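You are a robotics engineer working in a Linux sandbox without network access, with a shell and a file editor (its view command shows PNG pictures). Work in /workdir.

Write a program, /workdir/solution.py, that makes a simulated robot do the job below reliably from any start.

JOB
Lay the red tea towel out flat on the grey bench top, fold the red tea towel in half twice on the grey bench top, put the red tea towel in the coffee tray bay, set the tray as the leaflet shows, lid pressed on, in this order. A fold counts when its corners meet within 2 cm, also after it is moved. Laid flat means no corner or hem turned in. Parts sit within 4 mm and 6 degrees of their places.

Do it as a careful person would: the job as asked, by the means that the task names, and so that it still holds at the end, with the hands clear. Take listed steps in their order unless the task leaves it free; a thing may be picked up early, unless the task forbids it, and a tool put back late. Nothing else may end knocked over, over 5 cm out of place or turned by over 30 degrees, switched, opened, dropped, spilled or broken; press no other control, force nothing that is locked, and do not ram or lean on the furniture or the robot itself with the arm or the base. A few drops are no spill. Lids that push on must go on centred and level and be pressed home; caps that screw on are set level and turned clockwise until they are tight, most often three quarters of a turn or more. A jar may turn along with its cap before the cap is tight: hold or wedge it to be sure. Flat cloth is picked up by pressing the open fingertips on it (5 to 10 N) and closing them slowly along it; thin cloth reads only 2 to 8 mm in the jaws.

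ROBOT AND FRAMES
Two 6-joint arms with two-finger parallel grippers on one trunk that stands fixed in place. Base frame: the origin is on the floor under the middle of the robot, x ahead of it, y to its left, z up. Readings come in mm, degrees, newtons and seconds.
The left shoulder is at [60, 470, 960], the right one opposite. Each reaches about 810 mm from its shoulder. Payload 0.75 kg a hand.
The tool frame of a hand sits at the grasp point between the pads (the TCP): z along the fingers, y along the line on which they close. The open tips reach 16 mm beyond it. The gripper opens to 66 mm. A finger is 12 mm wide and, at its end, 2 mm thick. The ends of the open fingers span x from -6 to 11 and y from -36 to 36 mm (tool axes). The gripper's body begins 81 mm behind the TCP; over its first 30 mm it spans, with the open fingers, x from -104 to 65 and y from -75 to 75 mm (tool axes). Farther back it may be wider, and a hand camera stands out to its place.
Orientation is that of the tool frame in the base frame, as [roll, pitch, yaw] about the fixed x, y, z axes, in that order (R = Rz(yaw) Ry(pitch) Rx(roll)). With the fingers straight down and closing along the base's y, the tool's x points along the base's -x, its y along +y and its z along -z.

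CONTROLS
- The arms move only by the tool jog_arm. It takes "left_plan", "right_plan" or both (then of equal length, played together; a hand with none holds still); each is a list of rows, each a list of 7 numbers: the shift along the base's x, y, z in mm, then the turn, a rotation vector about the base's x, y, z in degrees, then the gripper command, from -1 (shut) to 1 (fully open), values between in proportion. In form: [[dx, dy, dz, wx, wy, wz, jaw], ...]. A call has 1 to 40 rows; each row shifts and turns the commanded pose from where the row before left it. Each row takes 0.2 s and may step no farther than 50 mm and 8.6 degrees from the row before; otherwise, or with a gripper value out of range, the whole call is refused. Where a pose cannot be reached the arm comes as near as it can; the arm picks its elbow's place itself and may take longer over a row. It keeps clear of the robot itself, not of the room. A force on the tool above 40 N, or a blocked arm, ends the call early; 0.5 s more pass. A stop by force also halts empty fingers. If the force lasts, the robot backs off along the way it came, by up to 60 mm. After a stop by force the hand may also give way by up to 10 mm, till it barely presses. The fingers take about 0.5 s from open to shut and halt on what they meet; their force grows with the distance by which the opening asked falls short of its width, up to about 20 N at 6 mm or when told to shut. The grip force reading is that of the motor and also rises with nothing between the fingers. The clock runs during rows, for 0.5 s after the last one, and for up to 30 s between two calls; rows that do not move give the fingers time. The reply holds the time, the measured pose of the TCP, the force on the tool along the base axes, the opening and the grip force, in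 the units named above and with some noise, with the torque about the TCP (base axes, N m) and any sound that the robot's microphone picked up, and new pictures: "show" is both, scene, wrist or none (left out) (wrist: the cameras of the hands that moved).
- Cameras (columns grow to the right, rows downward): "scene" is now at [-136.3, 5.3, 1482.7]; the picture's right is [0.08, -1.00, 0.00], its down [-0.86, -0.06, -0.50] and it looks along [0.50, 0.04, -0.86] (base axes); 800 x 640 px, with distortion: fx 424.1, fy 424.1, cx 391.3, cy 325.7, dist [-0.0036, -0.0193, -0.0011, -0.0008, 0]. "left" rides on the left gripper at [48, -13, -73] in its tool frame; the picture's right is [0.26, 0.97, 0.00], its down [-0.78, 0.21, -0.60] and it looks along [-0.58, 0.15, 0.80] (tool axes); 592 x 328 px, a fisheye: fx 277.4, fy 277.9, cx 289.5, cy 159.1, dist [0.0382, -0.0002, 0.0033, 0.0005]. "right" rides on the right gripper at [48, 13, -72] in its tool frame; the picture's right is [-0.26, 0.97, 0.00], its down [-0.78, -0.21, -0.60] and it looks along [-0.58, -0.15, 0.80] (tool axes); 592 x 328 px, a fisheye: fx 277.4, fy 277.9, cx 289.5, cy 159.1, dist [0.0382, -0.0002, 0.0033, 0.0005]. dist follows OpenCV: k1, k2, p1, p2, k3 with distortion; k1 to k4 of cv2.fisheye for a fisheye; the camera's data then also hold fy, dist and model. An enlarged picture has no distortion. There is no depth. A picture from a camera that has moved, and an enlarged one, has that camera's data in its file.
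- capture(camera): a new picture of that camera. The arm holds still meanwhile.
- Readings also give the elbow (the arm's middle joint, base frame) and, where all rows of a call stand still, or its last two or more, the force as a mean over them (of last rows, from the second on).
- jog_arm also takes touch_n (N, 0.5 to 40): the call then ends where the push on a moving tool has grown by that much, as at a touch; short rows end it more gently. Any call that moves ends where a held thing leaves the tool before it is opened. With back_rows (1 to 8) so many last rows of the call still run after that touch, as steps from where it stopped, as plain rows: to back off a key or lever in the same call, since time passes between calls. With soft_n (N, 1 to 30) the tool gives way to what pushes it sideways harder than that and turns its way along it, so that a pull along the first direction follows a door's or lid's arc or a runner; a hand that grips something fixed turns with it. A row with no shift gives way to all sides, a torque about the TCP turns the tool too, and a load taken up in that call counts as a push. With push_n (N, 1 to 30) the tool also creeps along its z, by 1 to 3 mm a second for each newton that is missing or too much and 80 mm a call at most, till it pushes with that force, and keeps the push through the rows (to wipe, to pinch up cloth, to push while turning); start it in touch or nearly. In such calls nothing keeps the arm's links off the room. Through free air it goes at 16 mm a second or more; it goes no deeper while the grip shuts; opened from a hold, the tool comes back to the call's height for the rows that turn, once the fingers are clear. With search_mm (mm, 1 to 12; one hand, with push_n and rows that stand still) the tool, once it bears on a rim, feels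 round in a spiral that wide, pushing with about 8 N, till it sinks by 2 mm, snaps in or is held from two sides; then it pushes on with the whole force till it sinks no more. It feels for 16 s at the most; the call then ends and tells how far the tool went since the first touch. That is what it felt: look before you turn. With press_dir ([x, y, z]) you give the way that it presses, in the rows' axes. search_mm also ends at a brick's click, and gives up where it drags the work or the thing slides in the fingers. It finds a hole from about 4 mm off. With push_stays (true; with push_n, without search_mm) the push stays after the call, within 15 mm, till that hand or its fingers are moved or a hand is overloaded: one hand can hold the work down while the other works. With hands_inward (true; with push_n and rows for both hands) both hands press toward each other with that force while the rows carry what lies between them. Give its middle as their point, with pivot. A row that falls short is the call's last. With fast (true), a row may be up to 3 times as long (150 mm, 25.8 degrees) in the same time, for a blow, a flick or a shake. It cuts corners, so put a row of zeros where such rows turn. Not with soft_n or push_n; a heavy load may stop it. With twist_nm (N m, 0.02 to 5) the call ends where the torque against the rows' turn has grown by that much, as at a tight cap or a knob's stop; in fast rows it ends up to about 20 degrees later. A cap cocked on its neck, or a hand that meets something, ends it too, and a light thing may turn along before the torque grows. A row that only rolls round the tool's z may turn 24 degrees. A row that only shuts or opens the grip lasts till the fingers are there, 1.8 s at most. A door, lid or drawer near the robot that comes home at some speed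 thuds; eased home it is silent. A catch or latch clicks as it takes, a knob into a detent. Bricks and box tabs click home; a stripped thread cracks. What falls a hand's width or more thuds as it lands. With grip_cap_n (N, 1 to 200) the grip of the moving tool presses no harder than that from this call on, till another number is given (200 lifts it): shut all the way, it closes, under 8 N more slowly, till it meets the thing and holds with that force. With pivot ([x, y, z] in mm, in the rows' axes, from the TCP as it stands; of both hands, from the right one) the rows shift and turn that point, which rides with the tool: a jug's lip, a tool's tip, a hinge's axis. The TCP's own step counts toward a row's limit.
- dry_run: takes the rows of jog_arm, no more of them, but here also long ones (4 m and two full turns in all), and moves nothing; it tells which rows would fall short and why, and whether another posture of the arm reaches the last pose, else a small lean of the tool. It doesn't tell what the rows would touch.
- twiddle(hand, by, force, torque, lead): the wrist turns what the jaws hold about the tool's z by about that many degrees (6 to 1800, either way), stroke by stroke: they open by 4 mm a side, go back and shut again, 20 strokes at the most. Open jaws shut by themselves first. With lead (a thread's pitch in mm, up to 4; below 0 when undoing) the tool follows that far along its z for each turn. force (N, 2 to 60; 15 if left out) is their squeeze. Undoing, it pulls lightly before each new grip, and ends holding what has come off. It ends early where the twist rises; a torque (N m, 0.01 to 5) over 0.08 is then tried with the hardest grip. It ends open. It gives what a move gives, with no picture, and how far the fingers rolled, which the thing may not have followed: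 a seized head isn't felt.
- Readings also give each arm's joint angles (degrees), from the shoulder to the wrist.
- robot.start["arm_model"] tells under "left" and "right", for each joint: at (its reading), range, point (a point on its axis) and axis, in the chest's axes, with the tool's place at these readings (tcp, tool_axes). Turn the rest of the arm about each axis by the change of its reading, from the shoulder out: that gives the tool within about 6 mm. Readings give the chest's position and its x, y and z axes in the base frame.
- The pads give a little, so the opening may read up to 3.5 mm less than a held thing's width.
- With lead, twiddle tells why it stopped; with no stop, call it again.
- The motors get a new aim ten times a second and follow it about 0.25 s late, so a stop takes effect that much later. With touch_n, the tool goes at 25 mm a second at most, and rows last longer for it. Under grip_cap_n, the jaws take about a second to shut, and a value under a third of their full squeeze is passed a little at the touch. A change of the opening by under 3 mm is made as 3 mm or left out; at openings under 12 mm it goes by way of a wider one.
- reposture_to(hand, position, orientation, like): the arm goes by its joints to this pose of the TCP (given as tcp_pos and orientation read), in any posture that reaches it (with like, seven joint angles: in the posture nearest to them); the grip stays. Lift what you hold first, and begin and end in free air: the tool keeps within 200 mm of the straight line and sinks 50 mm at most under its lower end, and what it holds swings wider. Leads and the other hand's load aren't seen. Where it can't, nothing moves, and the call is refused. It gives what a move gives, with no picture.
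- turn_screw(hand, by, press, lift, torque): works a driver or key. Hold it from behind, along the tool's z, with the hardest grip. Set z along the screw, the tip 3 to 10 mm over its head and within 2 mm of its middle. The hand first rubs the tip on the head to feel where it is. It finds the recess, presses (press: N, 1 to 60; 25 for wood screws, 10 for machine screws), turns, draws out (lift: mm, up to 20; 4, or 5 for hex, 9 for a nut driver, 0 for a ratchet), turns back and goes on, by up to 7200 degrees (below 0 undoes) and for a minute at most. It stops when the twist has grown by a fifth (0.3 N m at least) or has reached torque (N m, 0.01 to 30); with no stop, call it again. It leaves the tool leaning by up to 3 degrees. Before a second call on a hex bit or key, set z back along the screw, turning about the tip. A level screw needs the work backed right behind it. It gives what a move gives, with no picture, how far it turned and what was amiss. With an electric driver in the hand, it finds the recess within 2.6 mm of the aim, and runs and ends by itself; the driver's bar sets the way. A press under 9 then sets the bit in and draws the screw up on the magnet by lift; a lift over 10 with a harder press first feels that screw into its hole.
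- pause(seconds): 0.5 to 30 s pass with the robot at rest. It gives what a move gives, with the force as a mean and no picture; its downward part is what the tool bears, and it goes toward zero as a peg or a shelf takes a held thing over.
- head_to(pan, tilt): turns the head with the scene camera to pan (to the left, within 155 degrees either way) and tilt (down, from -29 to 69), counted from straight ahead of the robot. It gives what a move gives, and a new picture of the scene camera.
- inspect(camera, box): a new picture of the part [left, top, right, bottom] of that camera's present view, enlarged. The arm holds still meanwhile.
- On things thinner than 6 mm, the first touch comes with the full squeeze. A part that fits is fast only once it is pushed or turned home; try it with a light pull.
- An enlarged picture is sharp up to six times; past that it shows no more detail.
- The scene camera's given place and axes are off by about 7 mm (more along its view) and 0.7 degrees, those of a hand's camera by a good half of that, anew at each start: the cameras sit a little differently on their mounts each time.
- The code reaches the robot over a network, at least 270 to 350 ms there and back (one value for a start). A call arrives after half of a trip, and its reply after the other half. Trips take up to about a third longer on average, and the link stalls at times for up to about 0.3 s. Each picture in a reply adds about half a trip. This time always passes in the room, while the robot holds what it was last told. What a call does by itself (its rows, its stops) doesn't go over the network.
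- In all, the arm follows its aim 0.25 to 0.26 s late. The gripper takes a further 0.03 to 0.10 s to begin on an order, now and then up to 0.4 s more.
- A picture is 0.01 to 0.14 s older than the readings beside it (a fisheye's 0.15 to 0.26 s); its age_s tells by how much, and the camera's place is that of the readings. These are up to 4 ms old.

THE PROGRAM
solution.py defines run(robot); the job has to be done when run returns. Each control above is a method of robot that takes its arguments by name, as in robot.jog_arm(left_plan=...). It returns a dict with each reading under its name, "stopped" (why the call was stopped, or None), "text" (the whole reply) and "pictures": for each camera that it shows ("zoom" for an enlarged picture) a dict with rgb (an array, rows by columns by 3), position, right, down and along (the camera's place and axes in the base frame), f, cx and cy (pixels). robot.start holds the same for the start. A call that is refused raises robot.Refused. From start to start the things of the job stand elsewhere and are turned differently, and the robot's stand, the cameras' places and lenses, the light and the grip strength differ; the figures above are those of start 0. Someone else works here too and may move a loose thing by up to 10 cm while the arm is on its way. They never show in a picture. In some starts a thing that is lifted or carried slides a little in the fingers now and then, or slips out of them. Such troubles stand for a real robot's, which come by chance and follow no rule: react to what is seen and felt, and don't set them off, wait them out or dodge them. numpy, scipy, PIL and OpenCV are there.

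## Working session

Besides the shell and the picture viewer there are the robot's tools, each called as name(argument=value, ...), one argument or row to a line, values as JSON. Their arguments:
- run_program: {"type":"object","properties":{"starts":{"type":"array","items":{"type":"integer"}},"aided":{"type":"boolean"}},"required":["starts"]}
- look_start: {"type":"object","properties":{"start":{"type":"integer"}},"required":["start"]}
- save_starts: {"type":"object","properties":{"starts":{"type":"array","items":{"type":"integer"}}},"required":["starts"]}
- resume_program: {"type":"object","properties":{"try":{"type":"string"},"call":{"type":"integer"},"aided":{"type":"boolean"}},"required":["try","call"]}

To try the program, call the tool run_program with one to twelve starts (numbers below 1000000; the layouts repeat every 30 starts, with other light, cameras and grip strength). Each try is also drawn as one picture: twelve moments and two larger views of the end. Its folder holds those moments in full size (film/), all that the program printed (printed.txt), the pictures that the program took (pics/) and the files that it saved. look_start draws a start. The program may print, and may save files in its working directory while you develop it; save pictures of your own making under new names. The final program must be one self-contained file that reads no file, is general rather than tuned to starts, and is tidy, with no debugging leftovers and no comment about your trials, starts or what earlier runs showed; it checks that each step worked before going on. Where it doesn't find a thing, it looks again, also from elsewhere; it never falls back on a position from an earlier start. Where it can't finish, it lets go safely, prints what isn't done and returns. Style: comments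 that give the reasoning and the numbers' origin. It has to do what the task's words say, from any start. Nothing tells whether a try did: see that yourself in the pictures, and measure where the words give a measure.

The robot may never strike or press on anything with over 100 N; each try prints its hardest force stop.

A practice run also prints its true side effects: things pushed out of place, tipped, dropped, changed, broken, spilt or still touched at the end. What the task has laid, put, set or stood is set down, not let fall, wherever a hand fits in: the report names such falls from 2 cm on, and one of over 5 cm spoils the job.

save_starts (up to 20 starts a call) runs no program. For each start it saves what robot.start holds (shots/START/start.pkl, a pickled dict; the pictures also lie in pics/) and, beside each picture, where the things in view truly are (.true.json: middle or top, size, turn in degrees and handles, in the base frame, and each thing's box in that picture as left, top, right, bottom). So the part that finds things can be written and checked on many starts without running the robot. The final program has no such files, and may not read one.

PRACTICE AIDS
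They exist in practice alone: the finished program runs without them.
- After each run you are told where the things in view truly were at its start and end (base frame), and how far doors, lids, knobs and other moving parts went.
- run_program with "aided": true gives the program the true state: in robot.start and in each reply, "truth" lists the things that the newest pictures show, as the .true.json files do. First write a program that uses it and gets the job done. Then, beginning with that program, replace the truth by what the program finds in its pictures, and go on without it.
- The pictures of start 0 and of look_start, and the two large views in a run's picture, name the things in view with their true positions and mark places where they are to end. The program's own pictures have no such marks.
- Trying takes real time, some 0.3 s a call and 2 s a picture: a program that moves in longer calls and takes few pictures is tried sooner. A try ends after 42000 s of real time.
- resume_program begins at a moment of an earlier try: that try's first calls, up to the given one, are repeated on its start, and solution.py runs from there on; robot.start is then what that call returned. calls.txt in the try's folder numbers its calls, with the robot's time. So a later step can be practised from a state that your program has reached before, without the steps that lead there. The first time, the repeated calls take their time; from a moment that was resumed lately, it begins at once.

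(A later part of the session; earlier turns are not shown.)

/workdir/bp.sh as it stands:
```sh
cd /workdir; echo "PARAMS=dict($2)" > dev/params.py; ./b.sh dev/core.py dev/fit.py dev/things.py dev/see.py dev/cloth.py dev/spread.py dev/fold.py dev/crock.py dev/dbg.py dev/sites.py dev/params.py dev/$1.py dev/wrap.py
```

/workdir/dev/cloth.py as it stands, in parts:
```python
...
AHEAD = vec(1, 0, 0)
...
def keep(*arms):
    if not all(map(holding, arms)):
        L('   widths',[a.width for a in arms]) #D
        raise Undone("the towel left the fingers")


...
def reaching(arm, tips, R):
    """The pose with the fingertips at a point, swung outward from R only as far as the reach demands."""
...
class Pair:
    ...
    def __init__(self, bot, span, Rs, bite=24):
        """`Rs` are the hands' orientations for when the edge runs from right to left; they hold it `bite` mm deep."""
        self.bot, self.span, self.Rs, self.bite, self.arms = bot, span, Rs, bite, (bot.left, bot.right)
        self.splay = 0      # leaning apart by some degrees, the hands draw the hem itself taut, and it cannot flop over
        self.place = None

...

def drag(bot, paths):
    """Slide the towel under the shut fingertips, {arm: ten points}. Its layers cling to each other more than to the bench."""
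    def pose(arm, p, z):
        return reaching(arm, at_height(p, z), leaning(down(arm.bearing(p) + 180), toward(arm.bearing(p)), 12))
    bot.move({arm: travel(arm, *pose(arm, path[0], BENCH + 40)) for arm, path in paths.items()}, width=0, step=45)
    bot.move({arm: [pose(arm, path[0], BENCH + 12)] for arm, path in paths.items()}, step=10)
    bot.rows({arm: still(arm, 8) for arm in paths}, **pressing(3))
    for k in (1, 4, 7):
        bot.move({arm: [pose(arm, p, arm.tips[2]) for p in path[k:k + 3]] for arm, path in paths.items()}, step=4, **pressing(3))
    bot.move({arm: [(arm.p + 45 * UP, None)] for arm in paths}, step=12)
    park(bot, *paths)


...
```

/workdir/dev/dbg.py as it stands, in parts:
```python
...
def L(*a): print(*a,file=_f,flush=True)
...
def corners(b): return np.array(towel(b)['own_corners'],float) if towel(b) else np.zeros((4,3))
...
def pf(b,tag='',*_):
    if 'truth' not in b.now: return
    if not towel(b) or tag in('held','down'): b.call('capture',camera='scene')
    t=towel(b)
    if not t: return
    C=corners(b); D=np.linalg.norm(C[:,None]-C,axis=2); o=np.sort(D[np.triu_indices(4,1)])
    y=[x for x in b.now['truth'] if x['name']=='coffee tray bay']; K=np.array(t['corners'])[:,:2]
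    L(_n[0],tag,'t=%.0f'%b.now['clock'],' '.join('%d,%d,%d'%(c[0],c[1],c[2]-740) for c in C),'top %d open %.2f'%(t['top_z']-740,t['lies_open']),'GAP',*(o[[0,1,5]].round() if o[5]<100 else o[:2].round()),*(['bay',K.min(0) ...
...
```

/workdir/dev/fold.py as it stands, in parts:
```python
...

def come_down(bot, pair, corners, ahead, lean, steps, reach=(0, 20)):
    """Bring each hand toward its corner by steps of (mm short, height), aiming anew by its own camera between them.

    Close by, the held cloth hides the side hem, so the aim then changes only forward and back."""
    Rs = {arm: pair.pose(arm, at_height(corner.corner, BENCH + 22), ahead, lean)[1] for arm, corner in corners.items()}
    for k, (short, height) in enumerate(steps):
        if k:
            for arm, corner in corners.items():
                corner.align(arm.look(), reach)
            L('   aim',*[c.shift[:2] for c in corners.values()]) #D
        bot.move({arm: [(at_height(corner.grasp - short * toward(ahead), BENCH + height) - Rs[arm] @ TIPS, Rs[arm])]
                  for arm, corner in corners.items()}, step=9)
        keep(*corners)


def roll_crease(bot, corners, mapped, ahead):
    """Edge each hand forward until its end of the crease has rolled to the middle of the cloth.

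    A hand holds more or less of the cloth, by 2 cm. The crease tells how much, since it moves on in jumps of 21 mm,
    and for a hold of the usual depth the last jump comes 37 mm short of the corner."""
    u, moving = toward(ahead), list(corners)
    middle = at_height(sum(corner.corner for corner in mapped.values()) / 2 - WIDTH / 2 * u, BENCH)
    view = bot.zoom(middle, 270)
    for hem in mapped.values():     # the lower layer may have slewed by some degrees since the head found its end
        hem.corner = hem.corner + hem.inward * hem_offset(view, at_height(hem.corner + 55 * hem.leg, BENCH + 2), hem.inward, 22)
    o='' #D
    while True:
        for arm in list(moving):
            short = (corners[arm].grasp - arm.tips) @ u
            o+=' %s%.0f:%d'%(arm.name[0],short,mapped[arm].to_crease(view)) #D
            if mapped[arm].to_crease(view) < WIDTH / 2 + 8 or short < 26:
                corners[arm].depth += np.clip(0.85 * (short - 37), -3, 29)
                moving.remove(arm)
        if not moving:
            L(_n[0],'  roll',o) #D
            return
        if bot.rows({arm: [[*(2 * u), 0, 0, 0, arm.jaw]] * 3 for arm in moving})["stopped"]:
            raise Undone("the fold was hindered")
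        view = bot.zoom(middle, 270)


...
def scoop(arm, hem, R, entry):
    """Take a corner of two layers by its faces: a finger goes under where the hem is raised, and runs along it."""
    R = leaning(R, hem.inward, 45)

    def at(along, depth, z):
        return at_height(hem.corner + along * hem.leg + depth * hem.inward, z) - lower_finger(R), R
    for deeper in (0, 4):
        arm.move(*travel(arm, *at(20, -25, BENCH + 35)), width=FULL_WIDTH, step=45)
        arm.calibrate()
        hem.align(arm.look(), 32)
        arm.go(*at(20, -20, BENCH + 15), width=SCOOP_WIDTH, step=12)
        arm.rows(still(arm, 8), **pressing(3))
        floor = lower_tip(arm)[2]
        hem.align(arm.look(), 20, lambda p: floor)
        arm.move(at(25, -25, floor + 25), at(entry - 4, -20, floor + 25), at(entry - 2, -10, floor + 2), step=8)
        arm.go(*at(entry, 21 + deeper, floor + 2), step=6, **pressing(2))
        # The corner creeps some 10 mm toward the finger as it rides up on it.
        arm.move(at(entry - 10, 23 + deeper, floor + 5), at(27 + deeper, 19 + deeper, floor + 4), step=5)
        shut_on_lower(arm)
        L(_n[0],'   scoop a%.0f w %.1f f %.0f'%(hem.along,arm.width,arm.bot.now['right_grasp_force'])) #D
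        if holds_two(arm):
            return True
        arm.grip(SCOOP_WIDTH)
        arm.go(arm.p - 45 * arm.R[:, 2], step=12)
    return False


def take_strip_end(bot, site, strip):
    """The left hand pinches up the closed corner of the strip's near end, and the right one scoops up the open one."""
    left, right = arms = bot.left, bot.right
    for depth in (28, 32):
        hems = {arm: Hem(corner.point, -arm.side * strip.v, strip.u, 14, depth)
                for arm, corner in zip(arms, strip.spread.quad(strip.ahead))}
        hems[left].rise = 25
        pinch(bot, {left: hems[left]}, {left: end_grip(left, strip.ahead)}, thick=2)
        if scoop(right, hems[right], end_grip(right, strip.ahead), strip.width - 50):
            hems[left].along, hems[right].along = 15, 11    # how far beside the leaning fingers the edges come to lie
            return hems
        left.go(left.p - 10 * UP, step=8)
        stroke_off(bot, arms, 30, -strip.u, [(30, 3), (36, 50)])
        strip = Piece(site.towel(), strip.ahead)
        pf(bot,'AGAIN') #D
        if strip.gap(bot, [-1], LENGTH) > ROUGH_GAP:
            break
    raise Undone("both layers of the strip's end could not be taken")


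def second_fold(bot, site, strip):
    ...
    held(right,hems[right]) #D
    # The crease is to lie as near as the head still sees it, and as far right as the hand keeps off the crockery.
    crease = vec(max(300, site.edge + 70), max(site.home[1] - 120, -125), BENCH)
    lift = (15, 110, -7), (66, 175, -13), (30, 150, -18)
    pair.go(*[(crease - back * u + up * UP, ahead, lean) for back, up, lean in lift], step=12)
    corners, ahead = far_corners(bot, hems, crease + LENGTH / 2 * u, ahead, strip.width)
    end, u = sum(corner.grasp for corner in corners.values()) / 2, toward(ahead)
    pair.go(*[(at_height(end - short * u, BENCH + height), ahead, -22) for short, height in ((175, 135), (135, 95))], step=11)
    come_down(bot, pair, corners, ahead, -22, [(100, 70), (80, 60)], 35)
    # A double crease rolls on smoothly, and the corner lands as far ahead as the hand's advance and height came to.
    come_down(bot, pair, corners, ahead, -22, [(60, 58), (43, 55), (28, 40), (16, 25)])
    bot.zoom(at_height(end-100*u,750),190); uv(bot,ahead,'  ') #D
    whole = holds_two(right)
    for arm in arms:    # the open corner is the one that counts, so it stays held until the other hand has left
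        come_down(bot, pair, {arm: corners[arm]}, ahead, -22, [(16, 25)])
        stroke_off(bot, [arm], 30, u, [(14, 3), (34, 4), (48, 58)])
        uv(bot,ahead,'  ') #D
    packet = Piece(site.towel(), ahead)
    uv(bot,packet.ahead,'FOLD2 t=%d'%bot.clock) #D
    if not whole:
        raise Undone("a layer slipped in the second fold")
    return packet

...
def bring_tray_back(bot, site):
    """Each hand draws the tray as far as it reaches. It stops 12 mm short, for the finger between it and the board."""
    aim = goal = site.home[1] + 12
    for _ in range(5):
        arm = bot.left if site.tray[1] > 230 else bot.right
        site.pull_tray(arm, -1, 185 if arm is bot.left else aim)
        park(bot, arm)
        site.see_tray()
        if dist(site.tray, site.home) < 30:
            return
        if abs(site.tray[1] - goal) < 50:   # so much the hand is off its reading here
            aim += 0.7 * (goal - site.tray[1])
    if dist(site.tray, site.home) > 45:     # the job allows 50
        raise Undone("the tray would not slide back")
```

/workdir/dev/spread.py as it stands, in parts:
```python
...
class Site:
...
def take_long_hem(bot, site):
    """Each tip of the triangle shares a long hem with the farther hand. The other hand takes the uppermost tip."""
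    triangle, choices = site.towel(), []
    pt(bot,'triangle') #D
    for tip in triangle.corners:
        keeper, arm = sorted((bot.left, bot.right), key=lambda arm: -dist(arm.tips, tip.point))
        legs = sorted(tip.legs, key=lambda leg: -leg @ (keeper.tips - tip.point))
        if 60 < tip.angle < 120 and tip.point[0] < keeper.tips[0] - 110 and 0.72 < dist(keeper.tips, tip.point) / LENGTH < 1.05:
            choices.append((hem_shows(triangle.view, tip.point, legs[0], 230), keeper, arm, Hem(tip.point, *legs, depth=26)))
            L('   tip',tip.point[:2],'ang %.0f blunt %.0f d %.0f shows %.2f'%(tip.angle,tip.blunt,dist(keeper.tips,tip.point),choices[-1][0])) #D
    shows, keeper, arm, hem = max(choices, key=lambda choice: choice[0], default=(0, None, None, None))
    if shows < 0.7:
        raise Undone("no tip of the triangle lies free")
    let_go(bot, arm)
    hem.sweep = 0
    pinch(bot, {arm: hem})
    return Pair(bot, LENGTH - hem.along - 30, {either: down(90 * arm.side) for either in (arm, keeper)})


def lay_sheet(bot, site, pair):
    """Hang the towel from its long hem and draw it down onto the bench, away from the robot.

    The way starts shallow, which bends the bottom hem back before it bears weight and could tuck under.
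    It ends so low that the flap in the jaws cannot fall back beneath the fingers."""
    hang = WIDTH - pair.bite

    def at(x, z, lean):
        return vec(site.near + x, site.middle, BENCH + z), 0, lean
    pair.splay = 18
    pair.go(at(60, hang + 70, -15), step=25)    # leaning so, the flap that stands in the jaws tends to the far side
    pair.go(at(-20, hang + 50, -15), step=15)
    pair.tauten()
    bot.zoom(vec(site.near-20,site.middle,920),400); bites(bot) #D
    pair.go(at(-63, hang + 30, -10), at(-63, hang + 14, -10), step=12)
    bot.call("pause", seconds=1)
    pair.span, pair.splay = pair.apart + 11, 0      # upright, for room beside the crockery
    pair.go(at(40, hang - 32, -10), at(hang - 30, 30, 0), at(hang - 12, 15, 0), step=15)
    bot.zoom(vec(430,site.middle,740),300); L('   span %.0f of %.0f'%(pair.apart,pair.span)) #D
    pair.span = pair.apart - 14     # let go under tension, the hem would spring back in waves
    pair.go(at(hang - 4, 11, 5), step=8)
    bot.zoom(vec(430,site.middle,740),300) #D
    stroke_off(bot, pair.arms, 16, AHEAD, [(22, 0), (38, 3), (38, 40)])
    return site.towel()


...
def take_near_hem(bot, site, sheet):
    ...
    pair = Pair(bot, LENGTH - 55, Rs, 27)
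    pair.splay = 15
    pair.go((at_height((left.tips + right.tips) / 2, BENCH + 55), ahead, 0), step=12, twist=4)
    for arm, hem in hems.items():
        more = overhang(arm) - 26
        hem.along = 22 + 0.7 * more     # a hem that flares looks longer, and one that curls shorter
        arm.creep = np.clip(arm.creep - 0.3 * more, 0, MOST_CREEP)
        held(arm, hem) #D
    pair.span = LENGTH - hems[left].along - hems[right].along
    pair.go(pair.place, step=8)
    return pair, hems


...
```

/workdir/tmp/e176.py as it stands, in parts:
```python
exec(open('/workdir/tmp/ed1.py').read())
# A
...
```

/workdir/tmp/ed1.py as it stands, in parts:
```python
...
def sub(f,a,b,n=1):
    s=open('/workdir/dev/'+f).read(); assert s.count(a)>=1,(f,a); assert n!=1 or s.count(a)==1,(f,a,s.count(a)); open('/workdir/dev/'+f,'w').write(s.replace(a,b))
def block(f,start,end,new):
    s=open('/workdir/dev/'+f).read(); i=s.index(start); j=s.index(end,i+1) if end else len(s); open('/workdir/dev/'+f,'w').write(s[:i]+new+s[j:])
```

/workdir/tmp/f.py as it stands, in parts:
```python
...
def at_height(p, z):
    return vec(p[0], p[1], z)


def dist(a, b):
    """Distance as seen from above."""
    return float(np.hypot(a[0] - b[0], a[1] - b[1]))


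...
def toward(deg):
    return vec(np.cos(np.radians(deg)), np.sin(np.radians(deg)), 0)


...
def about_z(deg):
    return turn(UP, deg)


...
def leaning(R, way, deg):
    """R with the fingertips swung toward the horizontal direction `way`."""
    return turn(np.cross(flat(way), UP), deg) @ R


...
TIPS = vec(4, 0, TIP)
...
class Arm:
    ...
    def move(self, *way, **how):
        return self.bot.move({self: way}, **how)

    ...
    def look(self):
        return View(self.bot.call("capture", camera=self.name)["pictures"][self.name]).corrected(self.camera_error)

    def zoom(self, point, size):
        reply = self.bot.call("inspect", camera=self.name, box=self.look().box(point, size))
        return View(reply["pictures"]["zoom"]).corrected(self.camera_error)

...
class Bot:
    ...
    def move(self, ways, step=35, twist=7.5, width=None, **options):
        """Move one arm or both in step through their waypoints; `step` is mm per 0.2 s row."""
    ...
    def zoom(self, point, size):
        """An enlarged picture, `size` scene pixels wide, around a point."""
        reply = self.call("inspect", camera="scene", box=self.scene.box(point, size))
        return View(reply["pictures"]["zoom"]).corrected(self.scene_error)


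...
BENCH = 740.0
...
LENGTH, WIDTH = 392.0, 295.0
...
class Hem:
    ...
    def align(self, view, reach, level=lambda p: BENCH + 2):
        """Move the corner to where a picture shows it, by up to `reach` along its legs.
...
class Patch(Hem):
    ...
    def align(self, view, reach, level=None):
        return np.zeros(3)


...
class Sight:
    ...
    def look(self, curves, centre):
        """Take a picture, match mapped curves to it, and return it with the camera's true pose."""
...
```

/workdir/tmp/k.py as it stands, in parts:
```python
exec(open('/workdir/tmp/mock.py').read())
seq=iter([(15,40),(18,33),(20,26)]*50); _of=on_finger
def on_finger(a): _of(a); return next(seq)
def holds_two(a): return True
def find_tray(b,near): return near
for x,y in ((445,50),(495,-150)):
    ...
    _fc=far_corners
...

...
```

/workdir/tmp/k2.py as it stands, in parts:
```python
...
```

View /workdir/tmp/m.png

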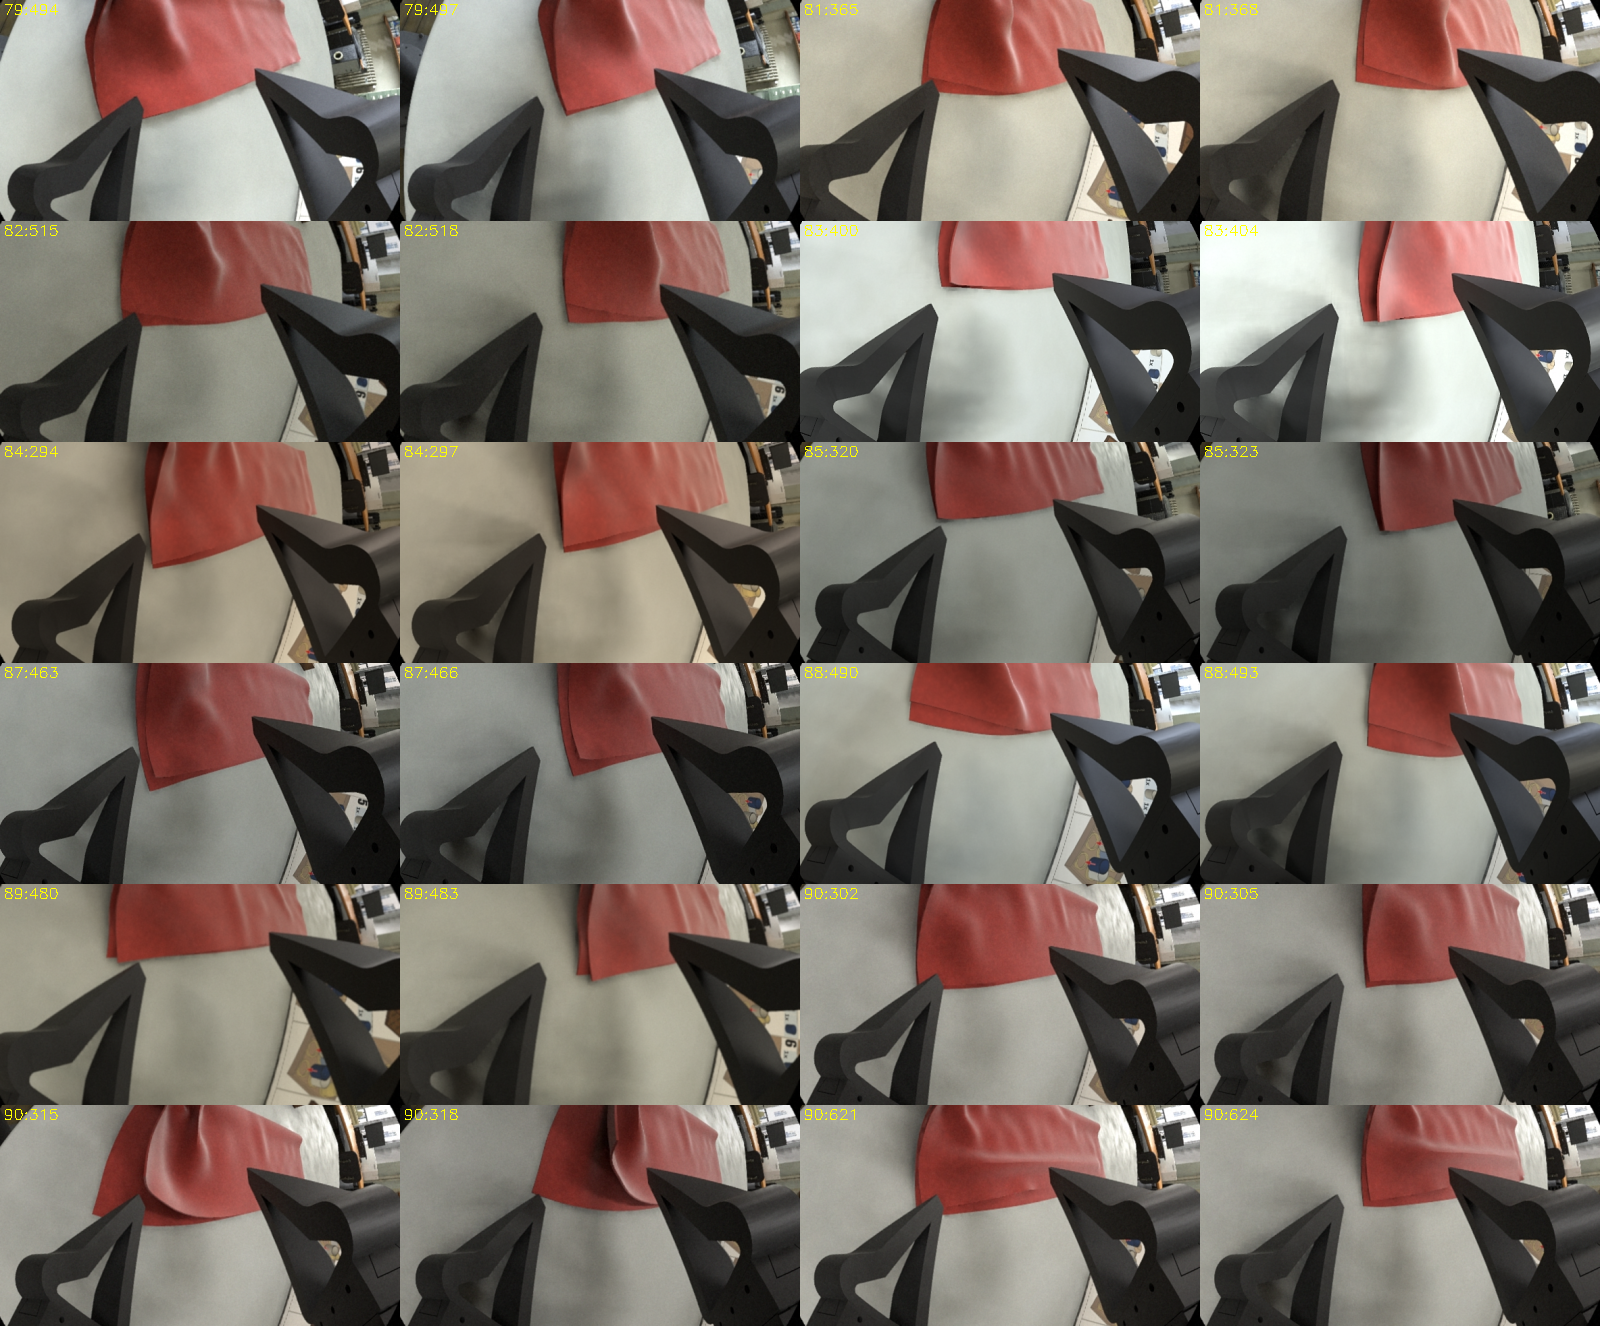

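```bash
cd /workdir; cat > tmp/e178.py <<'E'
exec(open('/workdir/tmp/ed1.py').read())
block('cloth.py','        self.place = None','def drag(','''        self.pull = 0       # how much farther apart the hands are told to be than the cloth lets them
        self.place = None

    apart = property(lambda self: dist(self.bot.left.tips, self.bot.right.tips))

    def pose(self, arm, tips, ahead, lean):
        R = leaning(self.Rs[arm], toward(-90 * arm.side), self.splay)
        return reaching(arm, tips, about_z(ahead) @ leaning(R, AHEAD, lean))

    def go(self, *way, **how):
        """Waypoints are (the middle between the fingertips, the heading square to the edge, the lean along it).

        The pull lasts from move to move, so it is allowed for. Otherwise it would add up and tear the cloth from the jaws."""
        half = (self.span - self.pull) / 2
        self.bot.move({arm: [self.pose(arm, middle + arm.side * half * toward(ahead + 90), ahead, lean)
                             for middle, ahead, lean in way] for arm in self.arms}, **how)
        self.place, self.pull = way[-1], np.clip(self.span - self.apart, 0, 45)
        keep(*self.arms)

    def tauten(self):
        """Draw the hands apart until the cloth holds them back. Their true distance is up to 25 mm off the reading."""
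        o='%.0f/%.0f'%(self.span,self.apart) #D
        for _ in range(4):
            self.span += 15
            self.go(self.place, step=4)
            o+=' %.1f(%.1f)'%(self.pull,(self.bot.right.force-self.bot.left.force)[1]) #D
            if self.pull > 8:
                break
        L('   taut',o) #D


''')
sub('spread.py','LENGTH - hem.along - 30, {','LENGTH - hem.along - 38, {')
sub('spread.py','pair.span, pair.splay = pair.apart + 11, 0 ','pair.span, pair.splay = pair.span + 11, 0  ')
sub('spread.py','pair.span = pair.apart - 14     #','pair.span -= max(14, pair.pull - 6)     #')
sub('spread.py','''    pair.span = LENGTH - hems[left].along - hems[right].along
    pair.go(pair.place, step=8)
''','''    pair.span = LENGTH - hems[left].along - hems[right].along - 8
''')
block('fold.py','def come_down(','def roll_crease(','''def come_down(bot, pair, corners, ahead, lean, steps, reach=(0, 20), tied=False):
    """Bring each hand toward its corner by steps of (mm short, height), aiming anew by its own camera between them.

    Close by, the held cloth hides the side hem, so the aim then changes only forward and back.
    `tied` keeps the left hand at its distance beside the right one, for a hem too short to give."""
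    Rs = {arm: pair.pose(arm, at_height(corner.corner, BENCH + 22), ahead, lean)[1] for arm, corner in corners.items()}
    for k, (short, height) in enumerate(steps):
        if k:
            for arm, corner in corners.items():
                corner.align(arm.look(), reach)
            L('   aim',*[c.shift[:2] for c in corners.values()],[int(c.along) for c in corners.values()]) #D
        if tied:
            widening = sum(arm.side * (corner.grasp - arm.tips) for arm, corner in corners.items())
            corners[bot.left].along += widening @ toward(ahead + 90)
        bot.move({arm: [(at_height(corner.grasp - short * toward(ahead), BENCH + height) - Rs[arm] @ TIPS, Rs[arm])]
                  for arm, corner in corners.items()}, step=9)
        keep(*corners)


''')
sub('fold.py','[(100, 70), (80, 60)], 35)','[(100, 70), (80, 60)], 35, tied=True)')
sub('fold.py','[(60, 58), (43, 55), (28, 40), (16, 25)])','[(61, 58), (44, 55), (29, 40), (17, 25)], tied=True)')
sub('fold.py','ahead, -22, [(16, 25)])','ahead, -22, [(17, 25)])')
sub('fold.py','''thick=2)
        if scoop(''','''thick=2)
        # The pinch shoves up a ridge across the upper layer, which would draw its corner in.
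        left.go(left.p - 14 * strip.u, step=7)
        hems[right].corner -= 5 * strip.u
        bot.zoom(at_height(hems[right].corner+60*strip.v+30*strip.u,745),170); pf(bot,'  PINCHED') #D
        if scoop(''')
sub('fold.py','at(27 + deeper, 19 + deeper','at(29 + deeper, 19 + deeper')
sub('fold.py','''            hems[left].along, hems[right].along = 15, 11    # how far beside the leaning fingers the edges come to lie
''','')
sub('fold.py','''        hems[left].rise = 25
''','''        hems[left].rise = 25
        pf(bot,'  SLEWED') #D
''')
sub('fold.py','''    for _ in range(5):
        arm = bot.left if''','''    for _ in range(7):
        arm = bot.left if''')
E
python3 tmp/e178.py; grep -n "along" dev/fold.py | head -30; ./bp.sh main "T=2400" && python3 tmp/k.py 2>&1 | tail -3; python3 tmp/k2.py 2>&1 | tail -2; ./final.sh tmp/f.py
```

```text
15:    return {arm: Hem(end + arm.side * width / 2 * v, -arm.side * v, -toward(ahead), hem.along - 1, 24)
29:            L('   aim',*[c.shift[:2] for c in corners.values()],[int(c.along) for c in corners.values()]) #D
32:            corners[bot.left].along += widening @ toward(ahead + 90)
74:    corners[bot.right].along += 7
75:    corners[bot.left].along -= 5
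128:    """Take a corner of two layers by its faces: a finger goes under where the hem is raised, and runs along it."""
131:    def at(along, depth, z):
132:        return at_height(hem.corner + along * hem.leg + depth * hem.inward, z) - lower_finger(R), R
146:        L(_n[0],'   scoop a%.0f w %.1f f %.0f'%(hem.along,arm.width,arm.bot.now['right_grasp_force'])) #D
242:    arm, bay, along = bot.left, placed(BAY, site.tray) - flat(sight_bay(bot, site)), site.tray[2]
248:        return reaching(arm, at_height(bay + about_z(along) @ vec(x, y, 0), BENCH + z), down(along + spine + 90))
249:    # The way runs along the far wall and then the left one, and the hand turns as the trailing packet does.
250:    x, y, _ = about_z(-along) @ (arm.tips - bay)
265:    bay, along = placed(BAY, site.tray), site.tray[2]
266:    packet = Piece(Spread(bot.zoom(bay, 230), IN_BAY), along)
267:    uv(bot,packet.ahead,'BAY'); pf(bot,'BAYED'); L('   ends',*[((packet.corner(1, side) - bay) @ about_z(along))[:2] for side in (1, -1)]) #D
268:    if any((abs((packet.corner(1, side) - bay) @ about_z(along))[:2] > BAY_HALF + 12).any() for side in (1, -1)):
277:    in_sight = vec(-63, 16, 80)     # in tool axes, 19 cm along the camera's view
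built
   ends [89.6 68. ] [ 89.6 -80.2]
498    CHECK 0 true 0 (0 0 z0) 0,0 0,0
0.27329885892641026
left [ 301.2 -175.6 1295.5] [ 378.3   55.9 1319.9]
(array([370., -30.,   0.]), np.float64(25.0))
  2273  15371 112163 tmp/f.py
unused globals {'ring', 'run'}
unused methods []
unused attrs set()
long lines 0 130
```

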